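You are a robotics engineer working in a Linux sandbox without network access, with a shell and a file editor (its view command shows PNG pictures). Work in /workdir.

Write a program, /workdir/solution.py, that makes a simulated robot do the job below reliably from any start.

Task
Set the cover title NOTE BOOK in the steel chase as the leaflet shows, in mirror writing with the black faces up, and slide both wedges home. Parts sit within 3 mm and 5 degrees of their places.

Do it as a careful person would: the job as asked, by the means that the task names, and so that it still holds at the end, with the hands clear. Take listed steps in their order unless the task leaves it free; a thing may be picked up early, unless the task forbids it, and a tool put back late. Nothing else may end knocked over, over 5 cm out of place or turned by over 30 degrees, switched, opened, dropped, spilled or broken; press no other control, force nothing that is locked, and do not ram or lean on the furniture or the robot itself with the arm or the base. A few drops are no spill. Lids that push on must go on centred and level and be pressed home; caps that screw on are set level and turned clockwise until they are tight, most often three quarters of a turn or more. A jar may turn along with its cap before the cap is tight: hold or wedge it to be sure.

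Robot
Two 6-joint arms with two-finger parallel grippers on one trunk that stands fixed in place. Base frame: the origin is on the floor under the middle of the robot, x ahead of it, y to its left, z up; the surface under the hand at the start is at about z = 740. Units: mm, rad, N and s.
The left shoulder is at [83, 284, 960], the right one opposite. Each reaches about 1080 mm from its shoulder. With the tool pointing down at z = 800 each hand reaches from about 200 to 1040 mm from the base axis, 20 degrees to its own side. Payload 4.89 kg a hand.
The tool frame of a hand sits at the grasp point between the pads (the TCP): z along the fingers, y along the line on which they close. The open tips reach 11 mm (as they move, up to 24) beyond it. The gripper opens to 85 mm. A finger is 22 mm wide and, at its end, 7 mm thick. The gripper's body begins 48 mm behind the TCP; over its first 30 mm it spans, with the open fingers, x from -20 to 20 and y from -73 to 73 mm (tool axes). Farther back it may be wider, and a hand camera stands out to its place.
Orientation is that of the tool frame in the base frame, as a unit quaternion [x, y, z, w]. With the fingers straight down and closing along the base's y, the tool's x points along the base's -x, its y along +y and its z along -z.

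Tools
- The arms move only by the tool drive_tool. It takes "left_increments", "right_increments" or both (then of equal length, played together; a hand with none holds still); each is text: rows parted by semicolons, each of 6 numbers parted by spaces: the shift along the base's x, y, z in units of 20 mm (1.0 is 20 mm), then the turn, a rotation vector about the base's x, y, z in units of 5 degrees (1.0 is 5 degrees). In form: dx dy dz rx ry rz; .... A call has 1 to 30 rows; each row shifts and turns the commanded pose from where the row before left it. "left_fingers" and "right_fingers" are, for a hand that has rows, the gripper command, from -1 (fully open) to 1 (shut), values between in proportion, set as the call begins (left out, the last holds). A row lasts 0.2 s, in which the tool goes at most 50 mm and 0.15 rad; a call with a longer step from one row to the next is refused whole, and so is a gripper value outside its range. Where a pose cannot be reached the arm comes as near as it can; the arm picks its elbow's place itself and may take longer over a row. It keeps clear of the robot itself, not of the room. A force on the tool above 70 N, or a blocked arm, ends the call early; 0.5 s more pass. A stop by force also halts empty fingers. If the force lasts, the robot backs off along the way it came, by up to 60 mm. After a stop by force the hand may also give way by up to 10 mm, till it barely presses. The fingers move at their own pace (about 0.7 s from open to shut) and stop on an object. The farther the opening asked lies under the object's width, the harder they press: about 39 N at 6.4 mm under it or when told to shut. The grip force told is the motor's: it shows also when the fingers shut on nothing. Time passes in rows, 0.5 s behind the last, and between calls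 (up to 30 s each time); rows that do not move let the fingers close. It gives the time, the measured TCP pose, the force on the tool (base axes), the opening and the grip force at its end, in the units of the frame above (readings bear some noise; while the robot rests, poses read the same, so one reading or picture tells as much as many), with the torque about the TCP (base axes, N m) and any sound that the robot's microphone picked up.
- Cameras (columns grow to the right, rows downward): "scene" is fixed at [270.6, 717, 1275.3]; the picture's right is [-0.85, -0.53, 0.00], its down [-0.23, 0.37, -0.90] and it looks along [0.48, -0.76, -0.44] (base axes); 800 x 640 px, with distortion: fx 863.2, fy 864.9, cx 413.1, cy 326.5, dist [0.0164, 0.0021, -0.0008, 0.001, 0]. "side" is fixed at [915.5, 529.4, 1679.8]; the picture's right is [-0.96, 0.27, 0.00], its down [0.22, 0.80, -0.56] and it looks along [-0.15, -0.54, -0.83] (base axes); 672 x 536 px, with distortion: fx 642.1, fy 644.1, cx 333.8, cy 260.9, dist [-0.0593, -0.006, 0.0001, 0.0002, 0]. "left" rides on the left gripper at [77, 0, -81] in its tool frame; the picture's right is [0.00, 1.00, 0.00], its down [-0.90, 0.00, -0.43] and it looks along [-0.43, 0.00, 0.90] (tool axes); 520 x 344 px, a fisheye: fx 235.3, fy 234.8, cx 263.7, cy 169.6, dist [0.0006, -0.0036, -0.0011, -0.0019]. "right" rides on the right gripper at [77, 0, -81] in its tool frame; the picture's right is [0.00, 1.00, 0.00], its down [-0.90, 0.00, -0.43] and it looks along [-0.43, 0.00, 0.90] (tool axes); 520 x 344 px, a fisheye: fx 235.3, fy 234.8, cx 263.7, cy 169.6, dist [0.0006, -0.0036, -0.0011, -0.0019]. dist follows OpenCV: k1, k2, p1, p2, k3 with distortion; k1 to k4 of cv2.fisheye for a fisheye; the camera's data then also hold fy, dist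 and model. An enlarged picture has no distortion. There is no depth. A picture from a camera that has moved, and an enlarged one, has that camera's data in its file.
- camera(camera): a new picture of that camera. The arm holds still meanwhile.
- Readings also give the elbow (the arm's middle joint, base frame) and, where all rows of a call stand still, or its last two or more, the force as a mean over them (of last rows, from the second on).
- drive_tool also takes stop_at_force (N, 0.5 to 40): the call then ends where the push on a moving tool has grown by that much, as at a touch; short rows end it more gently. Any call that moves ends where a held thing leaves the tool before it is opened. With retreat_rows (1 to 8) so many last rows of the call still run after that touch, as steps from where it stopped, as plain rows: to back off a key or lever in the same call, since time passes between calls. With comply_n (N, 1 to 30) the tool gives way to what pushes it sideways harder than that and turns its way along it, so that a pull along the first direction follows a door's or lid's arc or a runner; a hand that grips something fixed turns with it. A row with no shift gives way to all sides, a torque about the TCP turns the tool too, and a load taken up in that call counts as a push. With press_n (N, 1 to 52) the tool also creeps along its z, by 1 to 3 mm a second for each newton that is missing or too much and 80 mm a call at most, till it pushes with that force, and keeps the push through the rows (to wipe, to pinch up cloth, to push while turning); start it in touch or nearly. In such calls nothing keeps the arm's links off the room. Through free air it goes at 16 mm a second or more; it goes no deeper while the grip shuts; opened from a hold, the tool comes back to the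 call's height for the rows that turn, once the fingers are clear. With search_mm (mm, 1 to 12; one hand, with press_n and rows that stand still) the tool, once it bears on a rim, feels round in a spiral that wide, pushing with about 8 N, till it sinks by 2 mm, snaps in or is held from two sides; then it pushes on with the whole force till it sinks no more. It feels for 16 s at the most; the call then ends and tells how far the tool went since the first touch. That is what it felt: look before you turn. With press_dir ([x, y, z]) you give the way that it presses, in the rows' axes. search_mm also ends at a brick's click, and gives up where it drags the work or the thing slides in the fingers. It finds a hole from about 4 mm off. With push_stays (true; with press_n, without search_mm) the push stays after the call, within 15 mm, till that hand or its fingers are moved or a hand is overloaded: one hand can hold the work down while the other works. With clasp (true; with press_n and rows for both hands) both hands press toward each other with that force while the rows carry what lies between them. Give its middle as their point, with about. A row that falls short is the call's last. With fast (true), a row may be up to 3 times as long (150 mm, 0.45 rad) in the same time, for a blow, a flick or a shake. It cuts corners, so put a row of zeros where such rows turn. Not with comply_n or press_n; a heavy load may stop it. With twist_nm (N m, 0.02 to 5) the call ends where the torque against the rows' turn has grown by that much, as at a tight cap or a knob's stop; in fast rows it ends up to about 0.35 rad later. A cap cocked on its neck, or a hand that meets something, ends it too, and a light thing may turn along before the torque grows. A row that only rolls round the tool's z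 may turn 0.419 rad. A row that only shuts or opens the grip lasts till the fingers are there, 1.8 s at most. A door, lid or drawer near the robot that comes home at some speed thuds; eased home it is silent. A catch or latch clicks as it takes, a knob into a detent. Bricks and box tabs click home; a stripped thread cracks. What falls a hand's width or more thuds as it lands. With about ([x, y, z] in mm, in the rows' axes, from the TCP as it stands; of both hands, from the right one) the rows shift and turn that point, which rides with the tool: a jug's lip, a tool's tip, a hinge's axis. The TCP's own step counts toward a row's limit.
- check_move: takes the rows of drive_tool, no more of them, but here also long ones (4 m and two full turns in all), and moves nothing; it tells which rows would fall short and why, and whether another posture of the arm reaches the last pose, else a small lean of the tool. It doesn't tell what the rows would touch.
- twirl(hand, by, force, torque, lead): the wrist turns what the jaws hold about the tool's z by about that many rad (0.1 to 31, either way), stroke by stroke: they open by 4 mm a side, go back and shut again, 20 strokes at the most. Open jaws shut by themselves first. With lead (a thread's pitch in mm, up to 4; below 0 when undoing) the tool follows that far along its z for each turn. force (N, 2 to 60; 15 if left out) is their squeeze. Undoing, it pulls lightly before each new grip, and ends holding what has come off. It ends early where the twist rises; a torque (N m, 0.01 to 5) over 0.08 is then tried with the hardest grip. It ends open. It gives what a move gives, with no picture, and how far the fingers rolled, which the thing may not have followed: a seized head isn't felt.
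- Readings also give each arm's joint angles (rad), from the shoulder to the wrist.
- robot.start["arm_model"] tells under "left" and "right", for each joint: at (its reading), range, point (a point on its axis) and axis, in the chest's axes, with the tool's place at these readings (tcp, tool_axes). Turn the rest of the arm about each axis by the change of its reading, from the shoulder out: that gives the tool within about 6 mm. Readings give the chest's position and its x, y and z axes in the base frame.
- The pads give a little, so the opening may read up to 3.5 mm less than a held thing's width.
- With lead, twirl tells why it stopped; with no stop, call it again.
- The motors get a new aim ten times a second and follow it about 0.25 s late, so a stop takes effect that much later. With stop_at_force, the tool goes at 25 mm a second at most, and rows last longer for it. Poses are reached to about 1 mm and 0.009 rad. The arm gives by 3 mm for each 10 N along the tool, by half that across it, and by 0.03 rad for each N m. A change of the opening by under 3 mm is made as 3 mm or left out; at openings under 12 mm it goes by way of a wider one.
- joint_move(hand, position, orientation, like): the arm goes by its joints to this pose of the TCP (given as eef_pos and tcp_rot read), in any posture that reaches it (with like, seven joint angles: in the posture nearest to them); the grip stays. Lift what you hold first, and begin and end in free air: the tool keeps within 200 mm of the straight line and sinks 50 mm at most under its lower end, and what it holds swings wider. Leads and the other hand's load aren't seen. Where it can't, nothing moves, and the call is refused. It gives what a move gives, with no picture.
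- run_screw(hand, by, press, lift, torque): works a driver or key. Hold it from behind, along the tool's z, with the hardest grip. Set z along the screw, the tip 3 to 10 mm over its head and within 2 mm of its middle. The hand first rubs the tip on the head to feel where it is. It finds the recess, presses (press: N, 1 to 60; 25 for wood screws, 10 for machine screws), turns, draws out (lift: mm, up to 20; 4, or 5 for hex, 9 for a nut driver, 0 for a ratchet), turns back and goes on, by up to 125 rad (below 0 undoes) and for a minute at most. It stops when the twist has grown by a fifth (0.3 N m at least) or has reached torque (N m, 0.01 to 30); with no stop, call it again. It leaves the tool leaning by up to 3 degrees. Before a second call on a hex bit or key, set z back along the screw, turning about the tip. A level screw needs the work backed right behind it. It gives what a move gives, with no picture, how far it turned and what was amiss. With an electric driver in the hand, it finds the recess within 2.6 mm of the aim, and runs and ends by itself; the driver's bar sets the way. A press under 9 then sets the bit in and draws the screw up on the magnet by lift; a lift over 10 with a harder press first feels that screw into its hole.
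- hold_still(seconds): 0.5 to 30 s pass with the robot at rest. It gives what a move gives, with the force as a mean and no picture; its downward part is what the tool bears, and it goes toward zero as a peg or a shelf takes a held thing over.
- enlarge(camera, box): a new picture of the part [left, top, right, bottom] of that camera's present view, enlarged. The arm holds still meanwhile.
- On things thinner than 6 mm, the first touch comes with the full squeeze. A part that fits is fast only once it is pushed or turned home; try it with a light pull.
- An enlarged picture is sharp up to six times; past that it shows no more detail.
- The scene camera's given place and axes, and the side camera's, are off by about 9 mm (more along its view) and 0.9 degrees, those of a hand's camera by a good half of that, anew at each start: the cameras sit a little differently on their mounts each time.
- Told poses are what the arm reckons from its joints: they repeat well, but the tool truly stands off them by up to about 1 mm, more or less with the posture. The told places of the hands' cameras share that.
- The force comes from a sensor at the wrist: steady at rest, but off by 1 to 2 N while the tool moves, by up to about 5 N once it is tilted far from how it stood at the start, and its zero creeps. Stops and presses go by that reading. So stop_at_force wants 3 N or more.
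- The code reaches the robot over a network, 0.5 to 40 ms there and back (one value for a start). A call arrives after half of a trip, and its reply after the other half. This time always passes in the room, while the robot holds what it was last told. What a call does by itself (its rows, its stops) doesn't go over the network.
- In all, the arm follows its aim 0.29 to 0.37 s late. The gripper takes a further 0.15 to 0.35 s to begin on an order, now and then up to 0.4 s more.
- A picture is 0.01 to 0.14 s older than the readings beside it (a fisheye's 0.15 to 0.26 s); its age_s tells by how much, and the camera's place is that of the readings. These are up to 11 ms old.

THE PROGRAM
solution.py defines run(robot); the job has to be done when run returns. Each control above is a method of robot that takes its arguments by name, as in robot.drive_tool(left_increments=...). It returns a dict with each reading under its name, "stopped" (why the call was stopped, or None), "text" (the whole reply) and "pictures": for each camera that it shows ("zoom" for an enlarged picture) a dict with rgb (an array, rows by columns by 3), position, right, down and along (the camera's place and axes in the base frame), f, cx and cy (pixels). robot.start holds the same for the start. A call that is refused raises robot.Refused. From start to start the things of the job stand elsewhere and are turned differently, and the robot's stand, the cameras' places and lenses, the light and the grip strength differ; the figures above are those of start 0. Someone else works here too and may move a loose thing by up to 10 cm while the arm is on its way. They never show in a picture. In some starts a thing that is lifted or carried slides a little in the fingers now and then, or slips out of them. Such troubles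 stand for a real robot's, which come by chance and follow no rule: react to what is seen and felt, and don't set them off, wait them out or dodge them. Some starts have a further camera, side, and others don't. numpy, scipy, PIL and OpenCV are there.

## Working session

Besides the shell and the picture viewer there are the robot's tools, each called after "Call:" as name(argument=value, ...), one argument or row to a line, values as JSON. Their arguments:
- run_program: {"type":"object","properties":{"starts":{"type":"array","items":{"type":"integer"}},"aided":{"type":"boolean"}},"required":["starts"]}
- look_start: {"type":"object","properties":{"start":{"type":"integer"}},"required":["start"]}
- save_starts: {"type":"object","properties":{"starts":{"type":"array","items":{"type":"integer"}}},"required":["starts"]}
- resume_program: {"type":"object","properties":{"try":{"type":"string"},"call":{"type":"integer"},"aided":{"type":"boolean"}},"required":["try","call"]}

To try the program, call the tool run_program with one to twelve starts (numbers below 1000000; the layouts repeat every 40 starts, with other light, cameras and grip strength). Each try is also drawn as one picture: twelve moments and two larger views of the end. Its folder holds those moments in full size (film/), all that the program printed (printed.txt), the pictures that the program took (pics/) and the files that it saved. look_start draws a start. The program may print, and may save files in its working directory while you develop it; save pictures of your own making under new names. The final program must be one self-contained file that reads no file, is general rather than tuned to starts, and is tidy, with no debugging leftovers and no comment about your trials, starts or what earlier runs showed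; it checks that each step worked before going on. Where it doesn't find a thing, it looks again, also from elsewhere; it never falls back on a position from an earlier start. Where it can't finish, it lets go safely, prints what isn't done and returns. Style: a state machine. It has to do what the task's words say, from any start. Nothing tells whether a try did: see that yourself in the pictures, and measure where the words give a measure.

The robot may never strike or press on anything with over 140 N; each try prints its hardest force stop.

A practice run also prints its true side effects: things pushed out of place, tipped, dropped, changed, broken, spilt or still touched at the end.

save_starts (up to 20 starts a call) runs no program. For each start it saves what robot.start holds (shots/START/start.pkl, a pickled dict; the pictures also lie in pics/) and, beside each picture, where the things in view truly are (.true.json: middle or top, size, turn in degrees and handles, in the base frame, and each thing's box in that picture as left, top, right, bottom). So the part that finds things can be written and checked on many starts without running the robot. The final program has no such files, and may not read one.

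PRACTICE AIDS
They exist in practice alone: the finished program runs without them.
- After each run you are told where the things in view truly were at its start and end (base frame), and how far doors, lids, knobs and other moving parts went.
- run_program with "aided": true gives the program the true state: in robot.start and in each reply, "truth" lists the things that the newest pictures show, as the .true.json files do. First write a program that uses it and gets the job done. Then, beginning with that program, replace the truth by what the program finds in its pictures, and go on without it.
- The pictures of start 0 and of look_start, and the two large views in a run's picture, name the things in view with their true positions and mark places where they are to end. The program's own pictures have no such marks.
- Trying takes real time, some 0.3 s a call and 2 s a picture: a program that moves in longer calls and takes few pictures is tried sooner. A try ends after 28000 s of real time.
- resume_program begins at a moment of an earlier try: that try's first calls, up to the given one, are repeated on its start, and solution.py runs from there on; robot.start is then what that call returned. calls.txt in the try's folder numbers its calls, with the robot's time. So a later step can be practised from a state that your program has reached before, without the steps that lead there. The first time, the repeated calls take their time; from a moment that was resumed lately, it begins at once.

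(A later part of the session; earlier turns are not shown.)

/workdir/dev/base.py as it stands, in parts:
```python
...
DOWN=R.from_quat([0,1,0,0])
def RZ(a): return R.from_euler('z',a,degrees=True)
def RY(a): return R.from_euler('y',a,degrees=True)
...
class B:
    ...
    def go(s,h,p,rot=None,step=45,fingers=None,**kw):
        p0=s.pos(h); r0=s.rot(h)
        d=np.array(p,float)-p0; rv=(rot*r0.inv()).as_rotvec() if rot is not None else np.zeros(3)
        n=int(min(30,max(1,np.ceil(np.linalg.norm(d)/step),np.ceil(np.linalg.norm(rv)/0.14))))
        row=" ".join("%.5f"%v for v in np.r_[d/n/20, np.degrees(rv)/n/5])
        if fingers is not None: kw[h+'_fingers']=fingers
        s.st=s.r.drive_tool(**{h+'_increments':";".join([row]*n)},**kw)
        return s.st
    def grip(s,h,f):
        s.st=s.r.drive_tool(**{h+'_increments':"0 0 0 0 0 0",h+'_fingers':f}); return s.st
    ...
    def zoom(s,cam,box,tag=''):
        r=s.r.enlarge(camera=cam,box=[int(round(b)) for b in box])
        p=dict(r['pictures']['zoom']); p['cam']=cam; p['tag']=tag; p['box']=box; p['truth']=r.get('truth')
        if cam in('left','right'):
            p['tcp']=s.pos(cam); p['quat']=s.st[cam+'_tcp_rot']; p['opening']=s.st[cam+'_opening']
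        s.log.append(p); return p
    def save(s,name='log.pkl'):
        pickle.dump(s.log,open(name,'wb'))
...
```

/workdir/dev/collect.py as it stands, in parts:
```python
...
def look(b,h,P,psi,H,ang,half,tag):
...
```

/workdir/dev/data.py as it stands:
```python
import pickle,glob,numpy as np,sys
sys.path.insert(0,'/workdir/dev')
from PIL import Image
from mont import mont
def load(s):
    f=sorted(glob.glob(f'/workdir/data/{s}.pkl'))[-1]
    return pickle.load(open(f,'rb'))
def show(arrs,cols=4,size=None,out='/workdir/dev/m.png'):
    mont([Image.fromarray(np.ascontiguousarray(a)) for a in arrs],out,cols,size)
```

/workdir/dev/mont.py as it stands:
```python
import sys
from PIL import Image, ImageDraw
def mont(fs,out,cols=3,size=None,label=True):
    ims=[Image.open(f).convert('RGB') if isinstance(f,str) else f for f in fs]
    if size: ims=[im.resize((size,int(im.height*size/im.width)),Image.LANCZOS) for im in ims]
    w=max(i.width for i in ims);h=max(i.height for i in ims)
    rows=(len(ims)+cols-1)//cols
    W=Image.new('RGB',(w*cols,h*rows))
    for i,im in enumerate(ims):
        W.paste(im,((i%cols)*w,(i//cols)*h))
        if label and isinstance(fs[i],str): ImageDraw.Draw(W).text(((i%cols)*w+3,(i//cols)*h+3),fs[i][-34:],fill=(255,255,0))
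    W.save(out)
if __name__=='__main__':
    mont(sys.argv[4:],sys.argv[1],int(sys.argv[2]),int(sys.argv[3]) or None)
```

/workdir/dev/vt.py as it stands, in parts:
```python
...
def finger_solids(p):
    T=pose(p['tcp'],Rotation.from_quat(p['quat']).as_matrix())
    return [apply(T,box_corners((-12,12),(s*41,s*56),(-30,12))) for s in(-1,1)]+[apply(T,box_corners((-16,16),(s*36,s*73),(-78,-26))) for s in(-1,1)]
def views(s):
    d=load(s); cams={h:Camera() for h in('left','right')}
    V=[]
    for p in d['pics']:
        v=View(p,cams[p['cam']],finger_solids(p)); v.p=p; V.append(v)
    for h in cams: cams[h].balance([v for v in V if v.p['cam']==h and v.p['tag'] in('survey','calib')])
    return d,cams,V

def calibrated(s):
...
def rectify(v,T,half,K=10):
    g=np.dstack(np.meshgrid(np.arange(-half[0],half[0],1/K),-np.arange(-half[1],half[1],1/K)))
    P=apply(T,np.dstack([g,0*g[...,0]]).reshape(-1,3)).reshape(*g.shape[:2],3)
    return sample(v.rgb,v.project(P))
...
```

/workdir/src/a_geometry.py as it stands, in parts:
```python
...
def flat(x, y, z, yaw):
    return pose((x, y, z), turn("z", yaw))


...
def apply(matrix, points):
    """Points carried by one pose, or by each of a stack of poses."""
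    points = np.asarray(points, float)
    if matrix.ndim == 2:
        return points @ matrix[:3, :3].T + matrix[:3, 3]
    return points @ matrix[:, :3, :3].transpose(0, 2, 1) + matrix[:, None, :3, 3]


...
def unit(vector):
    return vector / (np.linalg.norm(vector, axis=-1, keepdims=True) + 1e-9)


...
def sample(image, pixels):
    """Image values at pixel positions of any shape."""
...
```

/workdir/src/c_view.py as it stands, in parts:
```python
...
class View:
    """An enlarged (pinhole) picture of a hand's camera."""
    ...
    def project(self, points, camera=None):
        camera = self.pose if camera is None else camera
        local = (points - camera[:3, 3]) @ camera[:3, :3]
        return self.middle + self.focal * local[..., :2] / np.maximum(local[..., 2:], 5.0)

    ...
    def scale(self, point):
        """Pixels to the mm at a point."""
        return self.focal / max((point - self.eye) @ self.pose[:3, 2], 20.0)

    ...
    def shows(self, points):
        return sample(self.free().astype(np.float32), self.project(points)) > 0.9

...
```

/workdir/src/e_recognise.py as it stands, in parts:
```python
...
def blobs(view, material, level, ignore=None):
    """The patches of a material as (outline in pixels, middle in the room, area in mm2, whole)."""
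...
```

```bash
cd /workdir; cat > dev/stat.py <<'E'
import json,glob,pickle,numpy as np,collections
def things(s):
    T={}
    for f in glob.glob(f'/workdir/shots/{s}/pics/*.true.json'):
        for t in json.load(open(f))['things']: T[(t['name'],tuple(t['centre']))]=t
    return list(T.values())
if __name__=='__main__':
  for s in range(40):
    T=things(s)
    ch=[t for t in T if 'chase' in t['name']]
    o=[]
    for t in T:
        n=t['name'].replace('brass letter ','').replace('brass line ','').replace(' tapered','').replace('long beech ','').replace('short beech ','').replace('lead ','').replace(' stick','')
        if t['tilt']>0 or t['foot_top_z'][0] not in (740,752): o.append('%s:%d@%d'%(n,t['tilt'],t['foot_top_z'][0]))
    print(s,len(T),[int(x) for x in ch[0]['centre'][:2]] if ch else None,ch[0]['yaw'] if ch else None,' '.join(o))
E
mv dev/stat.py dev/lstat.py; python3 dev/lstat.py
```

```text
0 16 [745, -159] 76.0 bar:12@740 block:19@740 e:90@740 short:10@740
1 16 [730, -263] -88.0 short:12@740
2 16 [781, -170] -90.0 n:90@740
3 16 [731, -170] -90.0 n:90@740
4 16 [631, -220] -90.0 block:12@740 o:90@740
5 16 [666, -250] 180.0 block:12@740 n:90@740
6 16 [681, -170] -90.0 e:90@740 n:90@740 o:90@740
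7 16 [715, -55] 87.0 block:33@740 t:90@740 n:90@740
8 16 [681, -70] -90.0 
9 16 [731, -70] -90.0 short:18@740
10 16 [731, -70] -90.0 block:28@740 b:32@739
11 16 [781, -220] -90.0 
12 16 [677, -289] -19.0 
13 16 [631, -170] -90.0 bar:10@740 block:16@740 e:90@740 n:36@740
14 16 [731, -120] -90.0 
15 16 [681, -170] -90.0 short:10@739
16 16 [831, -120] -90.0 
17 16 [681, -120] -90.0 block:21@740 short:12@740
18 16 [631, -170] -90.0 o:90@740 short:14@740
19 16 [731, -220] -90.0 o:90@740
20 16 [681, -270] -90.0 block:14@740 n:90@740
21 16 [731, -270] -90.0 n:90@740
22 16 [731, -120] -90.0 bar:11@740 block:17@740 e:90@740
23 16 [681, -70] -90.0 b:90@740
24 16 [631, -270] -90.0 n:90@740 o:34@740
25 16 [631, -70] -90.0 block:18@740 spacer:90@740 rule:90@740
26 16 [781, -120] -90.0 o:30@739
27 16 [631, -170] -90.0 block:90@740 o:90@740 short:22@740
28 16 [780, -236] -177.0 n:39@739 o:90@740
29 16 [681, -220] -90.0 block:29@740 short:90@727
30 16 [681, -120] -90.0 
31 16 [616, -301] 176.0 n:90@740 b:90@740
32 16 [731, -220] -90.0 block:12@740 n:90@740 short:90@740
33 16 [781, -270] -90.0 bar:13@740 spacer:90@740 n:90@740
34 16 [640, -108] -89.0 spacer:90@740 short:90@740
35 16 [681, -270] -90.0 block:13@740 spacer:90@740 n:90@740
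36 16 [781, -70] -90.0 block:22@740
37 16 [681, -120] -90.0 block:15@740 t:90@740 short:10@740
38 16 [631, -170] -90.0 n:30@739 o:90@740
39 16 [681, -70] -90.0 block:32@740
```

```bash
cd /workdir/dev; cat > t_num.py <<'E'
from vt import *
ims=[]
for s in (0,13,25,27,29,34):
    d,cams,V,rim,site=calibrated(s)
    T=np.array([t['centre'] for t in d['things']])
    print(s,'chase',rim[:2,3].round(),'board',site.board.min(0).round(),site.board.max(0).round(),'leaf',np.round(site.leaflet),'walls',np.round(site.walls),'parts',T.min(0)[:2],T.max(0)[:2])
    S=[v for v in V if v.p['tag']=='survey']
    if s in(13,25):
        g=np.dstack(np.meshgrid(np.arange(750,-900,-2.),np.arange(1150,300,-2.)))[...,::-1]; g=np.dstack([g,np.full(g.shape[:2],745.)])
        im=np.zeros(g.shape,np.uint8); best=np.full(g.shape[:2],0.2)
        for v in S:
            st=unit(v.eye-g)[...,2]*v.shows(g); im[st>best]=sample(v.rgb,v.project(g))[st>best]; best=np.maximum(best,st)
        ims.append(im)
show(ims,1)
E
python3 t_num.py; cd ..; python3 - <<'E'
import sys; sys.path.insert(0,'dev')
from lstat import things
import numpy as np
gaps=[]
for s in range(40):
    T=[t for t in things(s) if max(t['size'])<30]
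    P=np.array([t['centre'][:2] for t in T]); D=np.linalg.norm(P[:,None]-P,axis=2)+1e3*np.eye(len(P))
    A=np.array([t['centre'][:2] for t in things(s)])
    r=np.minimum(np.hypot(A[:,0]-60,A[:,1]-420),np.hypot(A[:,0]-60,A[:,1]+420))
    gaps.append((int(D.min()),int(r.max())))
print(gaps)
E
```

```text
0 chase [ 745. -160.] board [ 606. -542.] [936. 304.] leaf [ 940. -334.   90.] walls [1148. -788.] parts [ 579. -414.] [954. 263.]
13 chase [ 631. -170.] board [ 502. -592.] [839. 253.] leaf [ 844. -389.   42.] walls [1046. -834.] parts [ 487. -519.] [861. 178.]
25 chase [631. -70.] board [ 500. -493.] [841. 351.] leaf [ 848. -278.  144.] walls [1042. -738.] parts [ 490. -390.] [860. 305.]
27 chase [ 631. -170.] board [ 500. -595.] [848. 258.] leaf [ 844. -390.   30.] walls [1056. -832.] parts [ 472. -459.] [820. 199.]
29 chase [ 681. -220.] board [ 558. -645.] [887. 206.] leaf [ 892. -430.  -10.] walls [1092. -850.] parts [ 532. -553.] [868. 146.]
34 chase [ 640. -108.] board [ 510. -492.] [834. 352.] leaf [ 842. -280.  142.] walls [1042. -736.] parts [ 485. -419.] [809. 303.]
[(51, 929), (50, 922), (42, 930), (52, 920), (49, 859), (48, 862), (53, 911), (48, 926), (43, 829), (54, 905), (49, 908), (51, 963), (46, 901), (62, 863), (49, 848), (51, 876), (45, 1028), (55, 851), (56, 837), (45, 976), (47, 858), (50, 946), (48, 930), (51, 874), (43, 829), (55, 825), (61, 967), (47, 815), (71, 917), (58, 872), (61, 877), (53, 889), (59, 925), (44, 953), (55, 758), (53, 931), (49, 935), (56, 888), (39, 798), (47, 805)]
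```

View /workdir/dev/m.png

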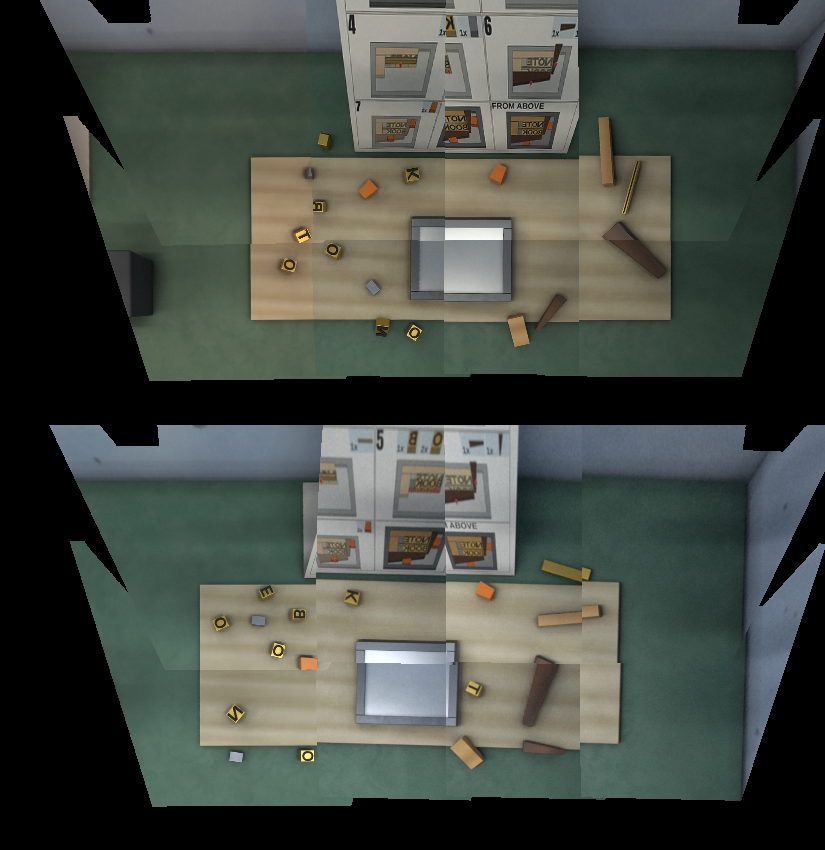

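```bash
cd /workdir; python3 - <<'E'
import sys; sys.path.insert(0,'dev')
from lstat import things
import numpy as np
for s in range(40):
    ch=[t for t in things(s) if 'chase' in t['name']][0]['centre']
    for t in things(s):
        c=t['centre']; l=np.hypot(c[0]-60,c[1]-420); r=np.hypot(c[0]-60,c[1]+420)
        if min(l,r)>928: print(s,ch[:2],t['name'],c,t['yaw'],t['tilt'],'L%d R%d'%(l,r), 'az %d'%np.degrees(np.arctan2(c[1]-(420 if l<r else -420),c[0]-60)))
E
cat > dev/exp2.py <<'E'
def run(robot):
    b=B(robot)
    b.go('left',[560,440,1080],DOWN)
    P=[897,-258,764]
    b.go('right',[800,-250,1040],RY(-15)*DOWN); p=b.zoom('right',[140,10,390,215],'survey')
    rgb=p['rgb'].astype(float); m=(rgb[...,0]>1.6*rgb[...,1])&(rgb[...,0]>110)&(rgb[...,1]>1.3*rgb[...,2])
    import cv2
    n,l,st,c=cv2.connectedComponentsWithStats(m.astype(np.uint8))
    i=1+np.argmax(st[1:,4]); u,v=c[i]
    d=np.array(p['along'])+np.array(p['right'])*(u-p['cx'])/p['f']+np.array(p['down'])*(v-p['cy'])/p['f']
    P=p['position']+d*(764-p['position'][2])/d[2]; print(P)
    for psi,ang,H in((-45,20,170),(45,20,170),(0,35,130),(0,5,150),(-80,35,130)):
        look(b,'right',P,psi,H,ang,40,'wedge')
    b.go('right',[700,-200,950],DOWN); b.grip('right',1)
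    b.go('left',[700,60,960],RZ(-90)*DOWN)
    b.go('left',[700,-20,990],RZ(-90)*DOWN)
    b.zoom('left',[200,60,330,190],'fing')
    b.go('right',[700,-200,950],RZ(90)*DOWN)
    b.zoom('left',[200,20,330,150],'fing')
    b.save()
E
python3 - <<'E'
s=open('/workdir/dev/collect.py').read()
open('/workdir/solution.py','w').write(open('/workdir/dev/base.py').read()+s[:s.index('def run')]+open('/workdir/dev/exp2.py').read())
E
```

```text
0 [745.0, -159.0] brass letter e [954.0, 164.0, 749.0] -64.0 90 L929 R1067 az -15
2 [781.0, -170.0] brass letter k [904.0, 28.0, 764.0] -132.0 0 L930 R955 az -24
11 [781.0, -220.0] brass letter e [960.0, 76.0, 764.0] -113.0 0 L963 R1027 az -20
16 [831.0, -120.0] brass letter t [960.0, 111.0, 764.0] -17.0 0 L951 R1044 az -18
16 [831.0, -120.0] brass letter k [1010.0, -25.0, 764.0] 55.0 0 L1049 R1028 az 22
16 [831.0, -120.0] brass letter o [1001.0, 160.0, 764.0] 155.0 0 L976 R1105 az -15
19 [731.0, -220.0] brass letter o [958.0, 37.0, 751.0] 119.0 90 L976 R1007 az -23
21 [731.0, -270.0] lead spacer [913.0, -10.0, 761.0] -123.0 0 L955 R946 az 25
22 [731.0, -120.0] brass letter e [956.0, 169.0, 753.0] -115.0 90 L930 R1072 az -15
26 [781.0, -120.0] brass letter k [944.0, -26.0, 764.0] -25.0 0 L990 R967 az 24
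26 [781.0, -120.0] brass letter b [966.0, 161.0, 764.0] 63.0 0 L942 R1076 az -15
33 [781.0, -270.0] long beech bar [987.0, -561.0, 760.0] 51.0 13 L1349 R937 az -8
33 [781.0, -270.0] brass letter b [932.0, -34.0, 764.0] 104.0 0 L983 R953 az 23
35 [681.0, -270.0] lead spacer [892.0, 1.0, 749.0] 180.0 0 L931 R932 az -26
36 [781.0, -70.0] brass letter e [957.0, 153.0, 764.0] 175.0 0 L935 R1064 az -16
```

Call:
run_program(
  starts=[0],
)

```text
start 0: the program ran to its end; ended at 25 s after 20 calls; force stops 0; side effects: none; picture: runs/009_start0/film.png
truly, at the start (base frame, mm): steel chase middle [745.0, -159.0, 761.0], turned 76.0 degrees; long beech bar middle [942.0, -414.0, 759.0], turned -126.0 degrees; short beech block middle [602.0, 18.0, 759.0], turned 113.0 degrees; lead spacer middle [582.0, 215.0, 749.0], turned 80.0 degrees; brass letter e middle [954.0, 164.0, 749.0], turned -64.0 degrees; brass letter t middle [740.0, 212.0, 764.0], turned 137.0 degrees; brass letter o middle [754.0, 262.0, 764.0], turned 32.0 degrees; brass letter n middle [679.0, 168.0, 764.0], turned 118.0 degrees; lead spacer middle [859.0, 170.0, 761.0], turned -90.0 degrees; brass letter k middle [802.0, -12.0, 764.0], turned 8.0 degrees; brass letter o middle [719.0, 48.0, 764.0], turned -177.0 degrees; brass letter o middle [615.0, 263.0, 764.0], turned -25.0 degrees; brass letter b middle [805.0, 252.0, 764.0], turned 117.0 degrees; brass line rule middle [821.0, -360.0, 764.0], turned -90.0 degrees; short tapered stick middle [579.0, -257.0, 755.0], turned -60.0 degrees; long tapered stick middle [760.0, -360.0, 761.0], turned -90.0 degrees
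truly, at the end (base frame, mm): steel chase middle [745.0, -159.0, 761.0], turned 76.0 degrees; long beech bar middle [942.0, -414.0, 759.0], turned -126.0 degrees; short beech block middle [602.0, 18.0, 759.0], turned 113.0 degrees; lead spacer middle [582.0, 215.0, 749.0], turned 80.0 degrees; brass letter e middle [954.0, 164.0, 749.0], turned -64.0 degrees; brass letter t middle [740.0, 212.0, 764.0], turned 137.0 degrees; brass letter o middle [754.0, 262.0, 764.0], turned 32.0 degrees; brass letter n middle [679.0, 168.0, 764.0], turned 118.0 degrees; lead spacer middle [859.0, 170.0, 761.0], turned -90.0 degrees; brass letter k middle [802.0, -12.0, 764.0], turned 8.0 degrees; brass letter o middle [719.0, 48.0, 764.0], turned -177.0 degrees; brass letter o middle [615.0, 263.0, 764.0], turned -25.0 degrees; brass letter b middle [805.0, 252.0, 764.0], turned 117.0 degrees; brass line rule middle [821.0, -360.0, 764.0], turned -90.0 degrees; short tapered stick middle [579.0, -257.0, 755.0], turned -60.0 degrees; long tapered stick middle [760.0, -360.0, 761.0], turned -90.0 degrees
[ 892.4369895  -212.70237748  764.        ]
```

```bash
cd /workdir/dev; python3 - <<'E'
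from data import *
L=pickle.load(open('../runs/009_start0/log.pkl','rb'))
show([np.clip(p['rgb']*1.3,0,255).astype(np.uint8) for p in L[1:5]+L[6:]],3,460)
E
cd ..; python3 dev/mont.py dev/m1.png 1 800 shots/16/pics/000_scene.png
```

```text
(no output)
```

View /workdir/dev/m.png

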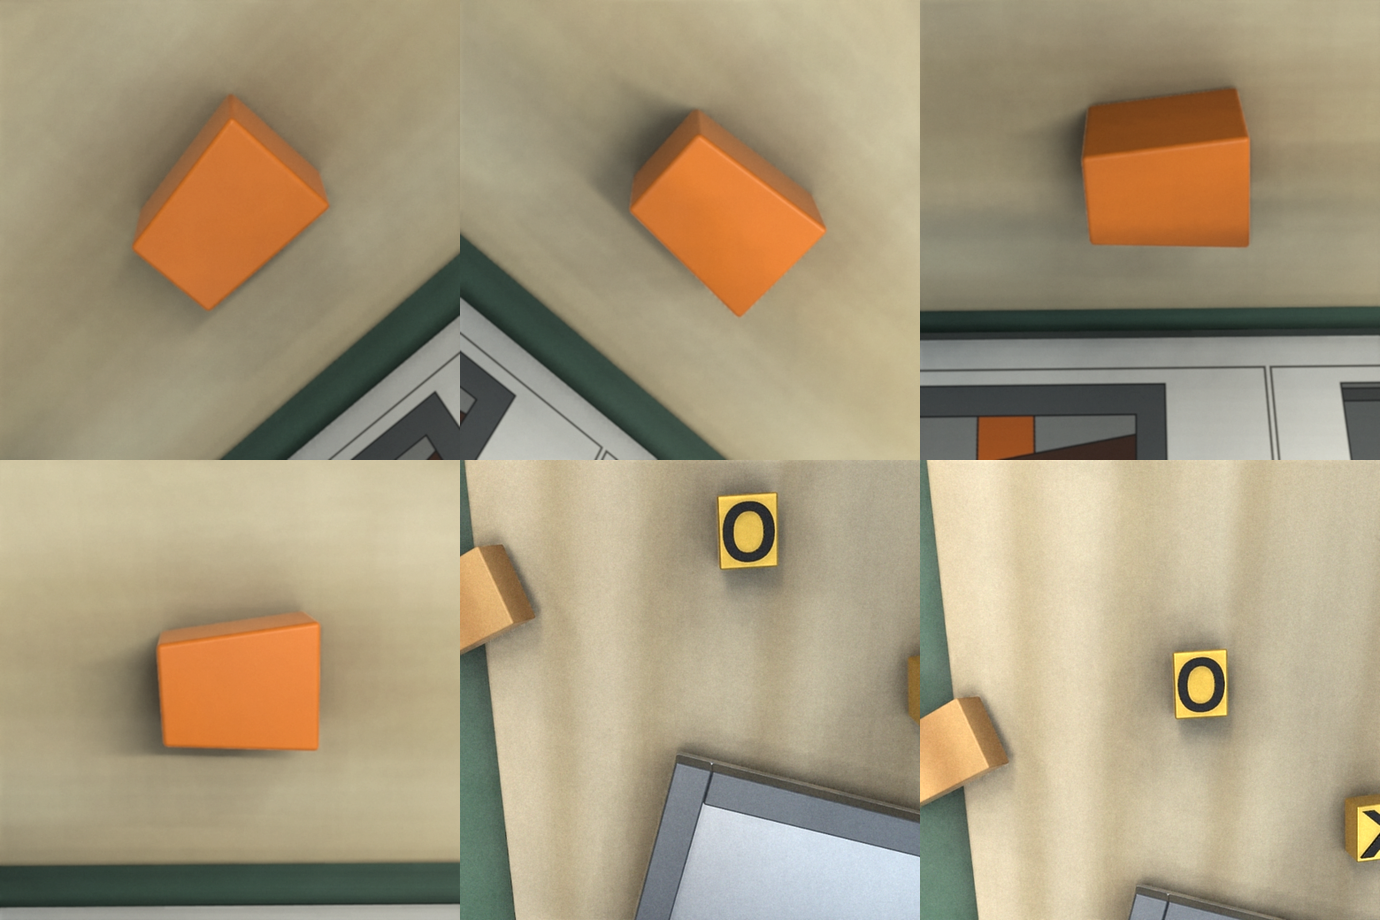

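View /workdir/dev/m1.png

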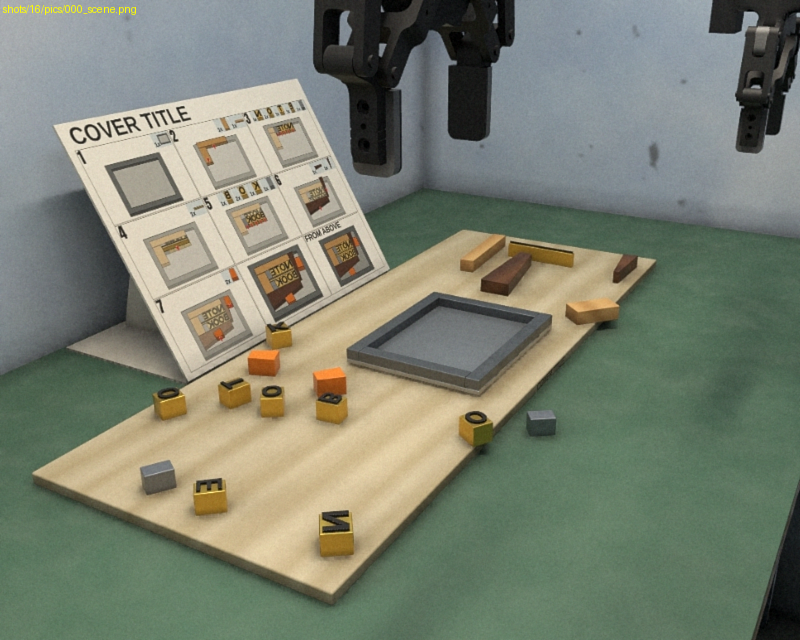

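```bash
cd /workdir/dev; cat > t_wedge.py <<'E'
from vt import *
d,cams,V,rim,site=calibrated(0)
L=pickle.load(open('../runs/009_start0/log.pkl','rb'))
W=[View(p,cams['right'],finger_solids(p)) for p in L[1:6]]
S=[(v,max(blobs(v,'orange',764),key=lambda b:b[2]*b[3])[0]) for v in W]
def corners(p):
    x,y,z,yaw,Ln,a,b,c,h=p
    o=[(-Ln/2,-a/2),(Ln/2,-a/2-b),(Ln/2,a/2+c),(-Ln/2,a/2)]
    return apply(flat(x,y,z,yaw),[(u,v,w) for w in(0,h) for u,v in o])
def f(p):
    C=corners(p)
    r=[]
    for i,(v,o) in enumerate(S):
        e=((v.project(C)@COMPASS.T).max(0)-(o@COMPASS.T).max(0)-0.5)/v.scale(C[0])-0.2
        A=np.linalg.lstsq(COMPASS,e,rcond=None)[0]
        r.append(e-0.8*COMPASS@A)
    return np.concatenate(r)
for y0 in(90,-90):
    r=least_squares(f,[895,-212,752,y0,30,19,2.5,2.5,20]); print(r.x.round(2),np.abs(r.fun).mean())
E
python3 t_wedge.py
```

```text
[ 887.35 -211.68  755.19   92.12   29.37   17.64    2.27    3.03   19.46] 0.3238256027160884
[ 886.94 -211.68  755.3   -87.91   29.33   22.92   -3.04   -2.23   19.41] 0.31994963579869123
```

```bash
cd /workdir/dev; cat > t_wedge.py <<'E'
from vt import *
d,cams,V=views(0)
L=pickle.load(open('../runs/009_start0/log.pkl','rb'))
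W=[View(p,cams['right'],finger_solids(p)) for p in L[1:6]]
ims=[]
for v in W[:4]:
    b=max(blobs(v,'orange',766),key=lambda b:b[2]*b[3])
    im=rectify(v,flat(*b[1][:2],772,-90),(24,20),10)
    g=cv2.GaussianBlur(im.astype(np.float32).mean(2),(0,0),1.5)
    e=np.hypot(cv2.Sobel(g,5,1,0),cv2.Sobel(g,5,0,1))
    im=np.clip(im*1.2+e[...,None]*6,0,255).astype(np.uint8)
    im[::50,::5]=255; im[::5,::50]=255
    ims.append(im)
show(ims,2)
E
python3 t_wedge.py
```

```text
(no output)
```

View /workdir/dev/m.png

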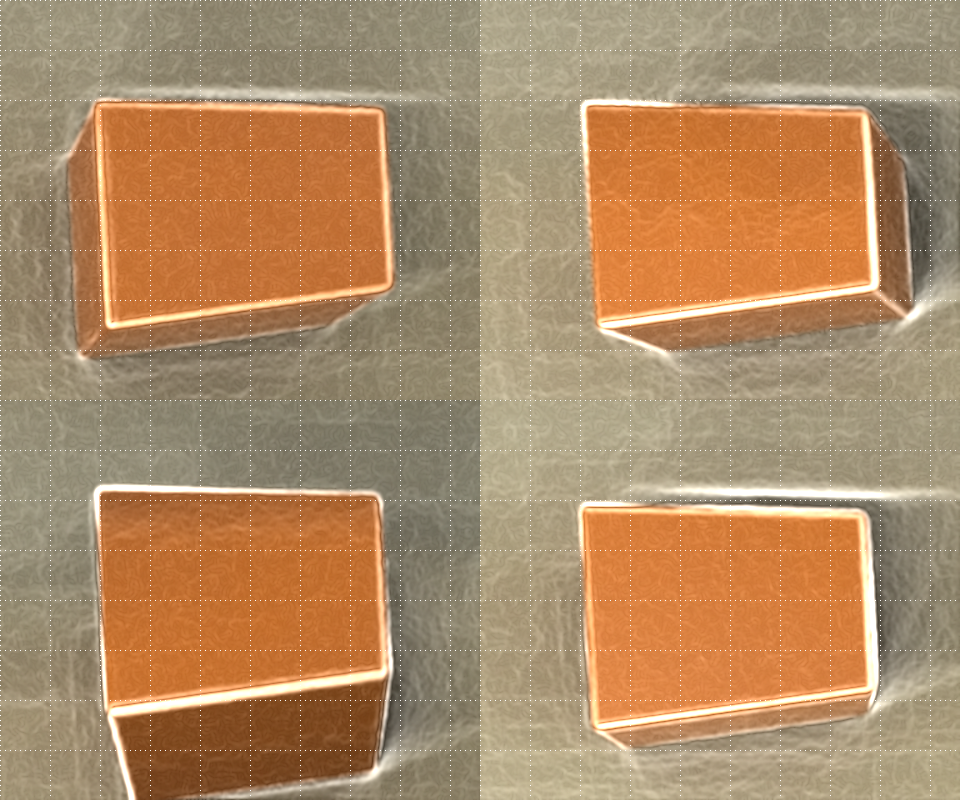

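```bash
cd /workdir; python3 - <<'E'
import pickle
print({(tuple(s['chest position']),) for s in (pickle.load(open(f'shots/{i}/start.pkl','rb')) for i in range(40))})
s=pickle.load(open('shots/7/start.pkl','rb'))
print({k:(v if k!='rgb' else v.shape) for k,v in s['pictures']['right'].items()})
import numpy as np
P=np.array([[*s['left_eef_pos'],*s['right_eef_pos']] for s in (pickle.load(open(f'shots/{i}/start.pkl','rb')) for i in range(40))]); print(P.min(0),P.max(0))
print({tuple(np.round(pickle.load(open(f'shots/{i}/start.pkl','rb'))['right_tcp_rot'],1)) for i in range(40)})
E
sed -n 1,60p runs/007_start0/printed.txt | cut -c1-170; tail -32 dev/exp1.py
```

```text
{((0.1, 0.1, 960.1),), ((0.0, -0.2, 960.0),), ((0.0, -0.1, 960.0),), ((0.0, -0.0, 960.0),), ((-0.0, 0.1, 960.0),), ((-0.0, -0.2, 959.9),), ((0.0, -0.1, 959.9),), ((0.0, -0.0, 959.9),), ((0.1, -0.1, 960.1),), ((0.1, -0.0, 960.1),), ((-0.1, -0.2, 960.1),), ((-0.1, 0.2, 960.1),), ((-0.2, 0.0, 960.0),), ((-0.2, 0.1, 960.0),), ((-0.2, -0.1, 959.9),), ((0.1, -0.0, 959.8),), ((0.1, -0.1, 960.2),), ((0.1, 0.1, 960.2),), ((0.0, -0.1, 959.8),), ((-0.2, -0.1, 960.1),), ((-0.0, 0.2, 959.8),), ((0.2, -0.0, 960.1),), ((-0.2, 0.0, 960.1),), ((0.1, -0.1, 960.0),), ((0.1, -0.0, 960.0),), ((0.0, -0.2, 960.1),), ((0.1, 0.2, 959.9),), ((-0.1, 0.1, 960.0),), ((-0.1, -0.0, 959.9),), ((0.1, 0.1, 959.9),), ((-0.1, 0.1, 959.9),), ((-0.1, 0.2, 959.9),)}
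{'position': array([ 476.4, -215.8, 1101.7]), 'right': array([ 0.0012,  1.    , -0.    ]), 'down': array([ 0.9032, -0.0011,  0.4292]), 'along': array([ 4.292e-01, -5.000e-04, -9.032e-01]), 'f': 235.3, 'cx': 263.7, 'cy': 169.6, 'fy': 234.8, 'dist': array([ 0.0006, -0.0036, -0.0011, -0.0019]), 'model': 'fisheye', 'age_s': 0.22, 'rgb': (344, 520, 3)}
[ 499.9   85.1  993.5  488.1 -444.5  997.8] [ 722.4  462.4 1096.3  664.6 -130.8 1101.5]
{(np.float64(-0.0), np.float64(1.0), np.float64(-0.0), np.float64(0.0))}
[700, -100, 900] t 2.9 [699.4, -99.7, 900.1] [0.001, 1.0, -0.001, 0.001] F [0.1, -0.9, -0.7] op 85.2 0.1 None
[700, -100, 900] t 3.7 [700.2, -100.8, 900.1] [0.001, 1.0, 0.0, 0.001] F [-0.5, -0.2, 0.1] op 85.2 0.0 None
[700, -100, 900] t 4.5 [699.3, -99.8, 900.1] [0.001, 1.0, -0.001, 0.001] F [-0.2, -0.4, 0.0] op 85.2 0.1 None
[701, -100, 900] t 5.3 [701.7, -99.9, 899.4] [-0.004, 1.0, 0.003, -0.001] F [1.0, -1.1, -0.3] op 85.2 0.0 None
[701, -100, 900] t 6.1 [701.0, -100.0, 900.6] [0.001, 1.0, -0.002, -0.003] F [-1.1, -0.4, 0.0] op 85.2 0.0 None
[701.5, -100.5, 900] t 7.0 [700.7, -100.3, 899.7] [0.001, 1.0, -0.001, 0.001] F [-0.3, -0.2, -0.1] op 85.2 0.0 None
still t 7.8 [700.7, -100.2, 899.6] [0.001, 1.0, -0.001, 0.001] F [-0.3, -0.3, -0.1] op 85.2 0.0 None
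still t 8.6 [700.7, -100.3, 899.6] [0.001, 1.0, -0.001, 0.001] F [-0.3, -0.2, 0.0] op 85.2 0.0 None
still t 9.4 [700.7, -100.2, 899.6] [0.001, 1.0, -0.001, 0.001] F [-0.4, -0.1, -0.1] op 85.2 0.1 None
grip -1 t 14.8 [699.8, -0.7, 900.2] [0.484, 0.875, -0.001, 0.002] F [0.0, -0.4, -0.8] op 85.2 0.0 None
grip 0.3 t 16.5 [699.7, -0.7, 900.2] [0.484, 0.875, -0.001, 0.002] F [0.0, -0.4, -0.6] op 29.5 0.1 None
grip 1 t 17.8 [699.7, -0.7, 900.2] [0.484, 0.875, -0.001, 0.002] F [0.0, -0.4, -0.7] op 0.0 31.5 None
grip 0.8 t 22.1 [699.7, 0.5, 900.2] [-0.276, 0.961, 0.0, 0.0] F [-0.2, -0.7, -1.0] op 7.9 0.0 None
grip 0.6 t 23.4 [699.7, 0.5, 900.2] [-0.276, 0.961, 0.0, 0.0] F [-0.4, -0.9, -1.0] op 16.8 0.1 None
grip 0.4 t 24.6 [699.7, 0.5, 900.2] [-0.276, 0.961, 0.0, 0.0] F [-0.2, -0.9, -0.8] op 25.9 0.0 None
grip 0.2 t 25.8 [699.7, 0.5, 900.2] [-0.276, 0.961, 0.0, 0.0] F [-0.1, -0.9, -0.9] op 34.0 0.2 None
grip 0 t 27.0 [699.7, 0.5, 900.2] [-0.276, 0.961, 0.0, 0.0] F [-0.1, -0.9, -1.2] op 42.8 0.0 None
grip -0.3 t 28.2 [699.7, 0.5, 900.2] [-0.276, 0.961, 0.0, 0.0] F [-0.3, -1.1, -0.8] op 54.8 0.1 None
grip -0.6 t 29.4 [699.7, 0.5, 900.2] [-0.276, 0.961, 0.0, 0.0] F [-0.2, -0.7, -0.8] op 68.0 0.1 None
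board 1 t 36.3 [690.0, -399.1, 775.2] [0.001, 1.0, -0.001, 0.002] F [0.0, -0.8, 0.1] op 0.0 28.6 stopped in row 14 (right hand): the force on the tool changed by as much 
board 0.4 t 42.8 [690.3, -399.5, 775.1] [0.002, 1.0, 0.003, 0.0] F [-0.3, -0.8, 0.7] op 25.9 0.1 stopped in row 15 (right hand): the force on the tool changed by as much 
board 0 t 49.8 [689.6, -399.4, 773.4] [-0.002, 1.0, -0.001, -0.004] F [-0.5, 0.2, 0.3] op 42.8 0.0 stopped in row 16 (right hand): the force on the tool changed by as muc
board -1 t 57.5 [690.1, -400.3, 762.4] [-0.002, 1.0, 0.002, 0.0] F [0.5, 0.0, 0.3] op 85.2 0.1 stopped in row 21 (right hand): the force on the tool changed by as much as
floor t 68.2 [744.9, -158.5, 782.2] [-0.001, 1.0, -0.002, 0.0] F [0.5, -0.2, 0.4] op 0.0 29.4 stopped in row 9 (right hand): the force on the tool changed by as much as w
time: 68.2
left_eef_pos: [600.1, 480.2, 1050.0]
left_tcp_rot: [0.0, 1.0, 0.0, 0.0]
left_wrist_force: [-0.4, 0.2, 0.3]
left_torque: [-0.04, -0.05, 0.02]
left_opening: 85.2
left_finger_force: 0.0
left_joint angles: [-0.36, 0.106, 0.0, 1.698, 1.805, 1.571, -0.36]
left_elbow: [105.1, 429.1, 1383.1]
right_eef_pos: [744.9, -158.5, 782.2]
right_tcp_rot: [-0.001, 1.0, -0.002, 0.0]
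right_wrist_force: [0.5, -0.2, 0.4]
right_torque: [0.02, 0.06, -0.01]
right_opening: 0.0
right_finger_force: 29.4
right_joint angles: [0.182, 0.799, 0.0, 1.405, 2.204, 1.574, 0.18]
right_elbow: [359.0, -358.1, 1256.0]
right joints allow a turn about the tool's z of: [2.793, -3.142]
chest position: [0.1, -0.0, 960.0]
chest axes: [[1.0, 0.0, 0.0], [0.0, 1.0, 0.0], [0.0, 0.0, 1.0]]
stopped in row 9 (right hand): the force on the tool changed by as much as was asked; the commanded pose now lies on the row's line, as far along as the tool got
 t 69.0 [745.1, -159.2, 786.3] [-0.002, 1.0, 0.002, -0.002] F [-0.1, -0.5, -0.2] op 0.0 29.2 None
 t 69.9 [790.1, -159.0, 785.4] [-0.001, 1.0, 0.0, -0.001] F [-0.1, -1.0, -0.6] op 0.0 30.2 None
push 3 t 72.8 [799.1, -158.7, 785.7] [-0.001, 1.0, 0.0, 0.001] F [-0.8, -1.0, -0.3] op 0.0 30.4 stopped in row 12 (right hand): the force on the tool changed by as much a
  back t 73.7 [795.1, -158.9, 785.6] [-0.001, 1.0, 0.0, 0.001] F [1.4, -0.6, -0.7] op 0.0 29.5 None
push 5 t 75.6 [799.0, -159.0, 786.3] [-0.001, 1.0, 0.0, 0.001] F [-0.2, -0.7, -0.2] op 0.0 30.1 stopped in row 7 (right hand): the force on the tool changed by as much as
  back t 76.4 [795.2, -158.9, 786.2] [-0.001, 1.0, 0.0, 0.001] F [0.6, -0.1, -0.1] op 0.0 30.1 None
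push 8 t 78.4 [798.8, -159.1, 785.8] [-0.001, 1.0, 0.0, 0.001] F [-1.2, -1.4, -0.6] op 0.0 30.2 stopped in row 8 (right hand): the force on the tool changed by as much as
  back t 79.2 [795.3, -159.0, 785.9] [-0.001, 1.0, 0.0, 0.001] F [0.7, -0.9, -0.2] op 0.0 29.9 None
push 12 t 81.7 [799.3, -158.8, 786.2] [0.0, 1.0, 0.002, -0.002] F [-0.9, -1.4, 0.3] op 0.0 29.9 stopped in row 9 (right hand): the force on the tool changed by as much as
  back t 82.5 [795.4, -158.8, 786.3] [0.0, 1.0, 0.002, -0.001] F [0.4, -0.5, 0.2] op 0.0 29.2 None
push 18 t 85.3 [800.2, -158.7, 785.5] [0.002, 1.0, 0.0, -0.004] F [-0.4, -0.5, 0.1] op 0.0 28.9 stopped in row 11 (right hand): the force on the tool changed by as much a
  back t 86.1 [795.8, -158.5, 786.0] [0.001, 1.0, 0.002, 0.001] F [0.7, -0.6, 0.0] op 0.0 29.9 None
    # finger pictures from the scene camera
    b.go(h,[700,0,900],RZ(32)*DOWN)
    b.go(h,[700,0,900],RZ(-58)*DOWN)
    c=pin(sc,[700,0,950])
    for f in (-1,0.3,1):
        b.grip(h,f); b.show(h,'grip %s'%f)
        b.zoom('scene',[c[0]-150,c[1]-120,c[0]+150,c[1]+120],'fy')
        b.zoom('right',[110,40,410,340],'fh')
    b.go(h,[700,0,900],RZ(32)*DOWN)
    b.zoom('scene',[c[0]-150,c[1]-120,c[0]+150,c[1]+120],'fx')
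    b.zoom('right',[60,0,460,210],'wide')
    for f in (0.8,0.6,0.4,0.2,0,-0.3,-0.6):
        b.grip(h,f); b.show(h,'grip %s'%f)
    # touch the board at several openings
    for f in (1,0.4,0,-1):
        b.go(h,[690,-400,800],DOWN,fingers=f); b.grip(h,f)
        b.go(h,[690,-400,755],DOWN,step=2,stop_at_force=4); b.show(h,'board %s'%f)
        b.go(h,[690,-400,800],DOWN)
    b.grip(h,1)
    b.go(h,[690,-400,840],DOWN)
    b.go(h,[745,-159,840],DOWN); b.go(h,[745,-159,795],DOWN)
    b.go(h,[745,-159,765],DOWN,step=2,stop_at_force=4); b.show(h,'floor')
    print(b.st['text'])
    z=b.pos(h)[2]+4
    b.go(h,[745,-159,z],DOWN); b.show(h)
    b.go(h,[790,-159,z],DOWN); b.show(h)
    for F in (3,5,8,12,18):
        b.go(h,b.pos(h)+[15,0,0],step=1,stop_at_force=F); b.show(h,'push %s'%F)
        if not b.st['stopped']: break
        b.go(h,b.pos(h)-[4,0,0]); b.show(h,'  back')
    b.go(h,b.pos(h)-[10,0,0]);b.go(h,b.pos(h)+[0,0,80])
    b.save()
```

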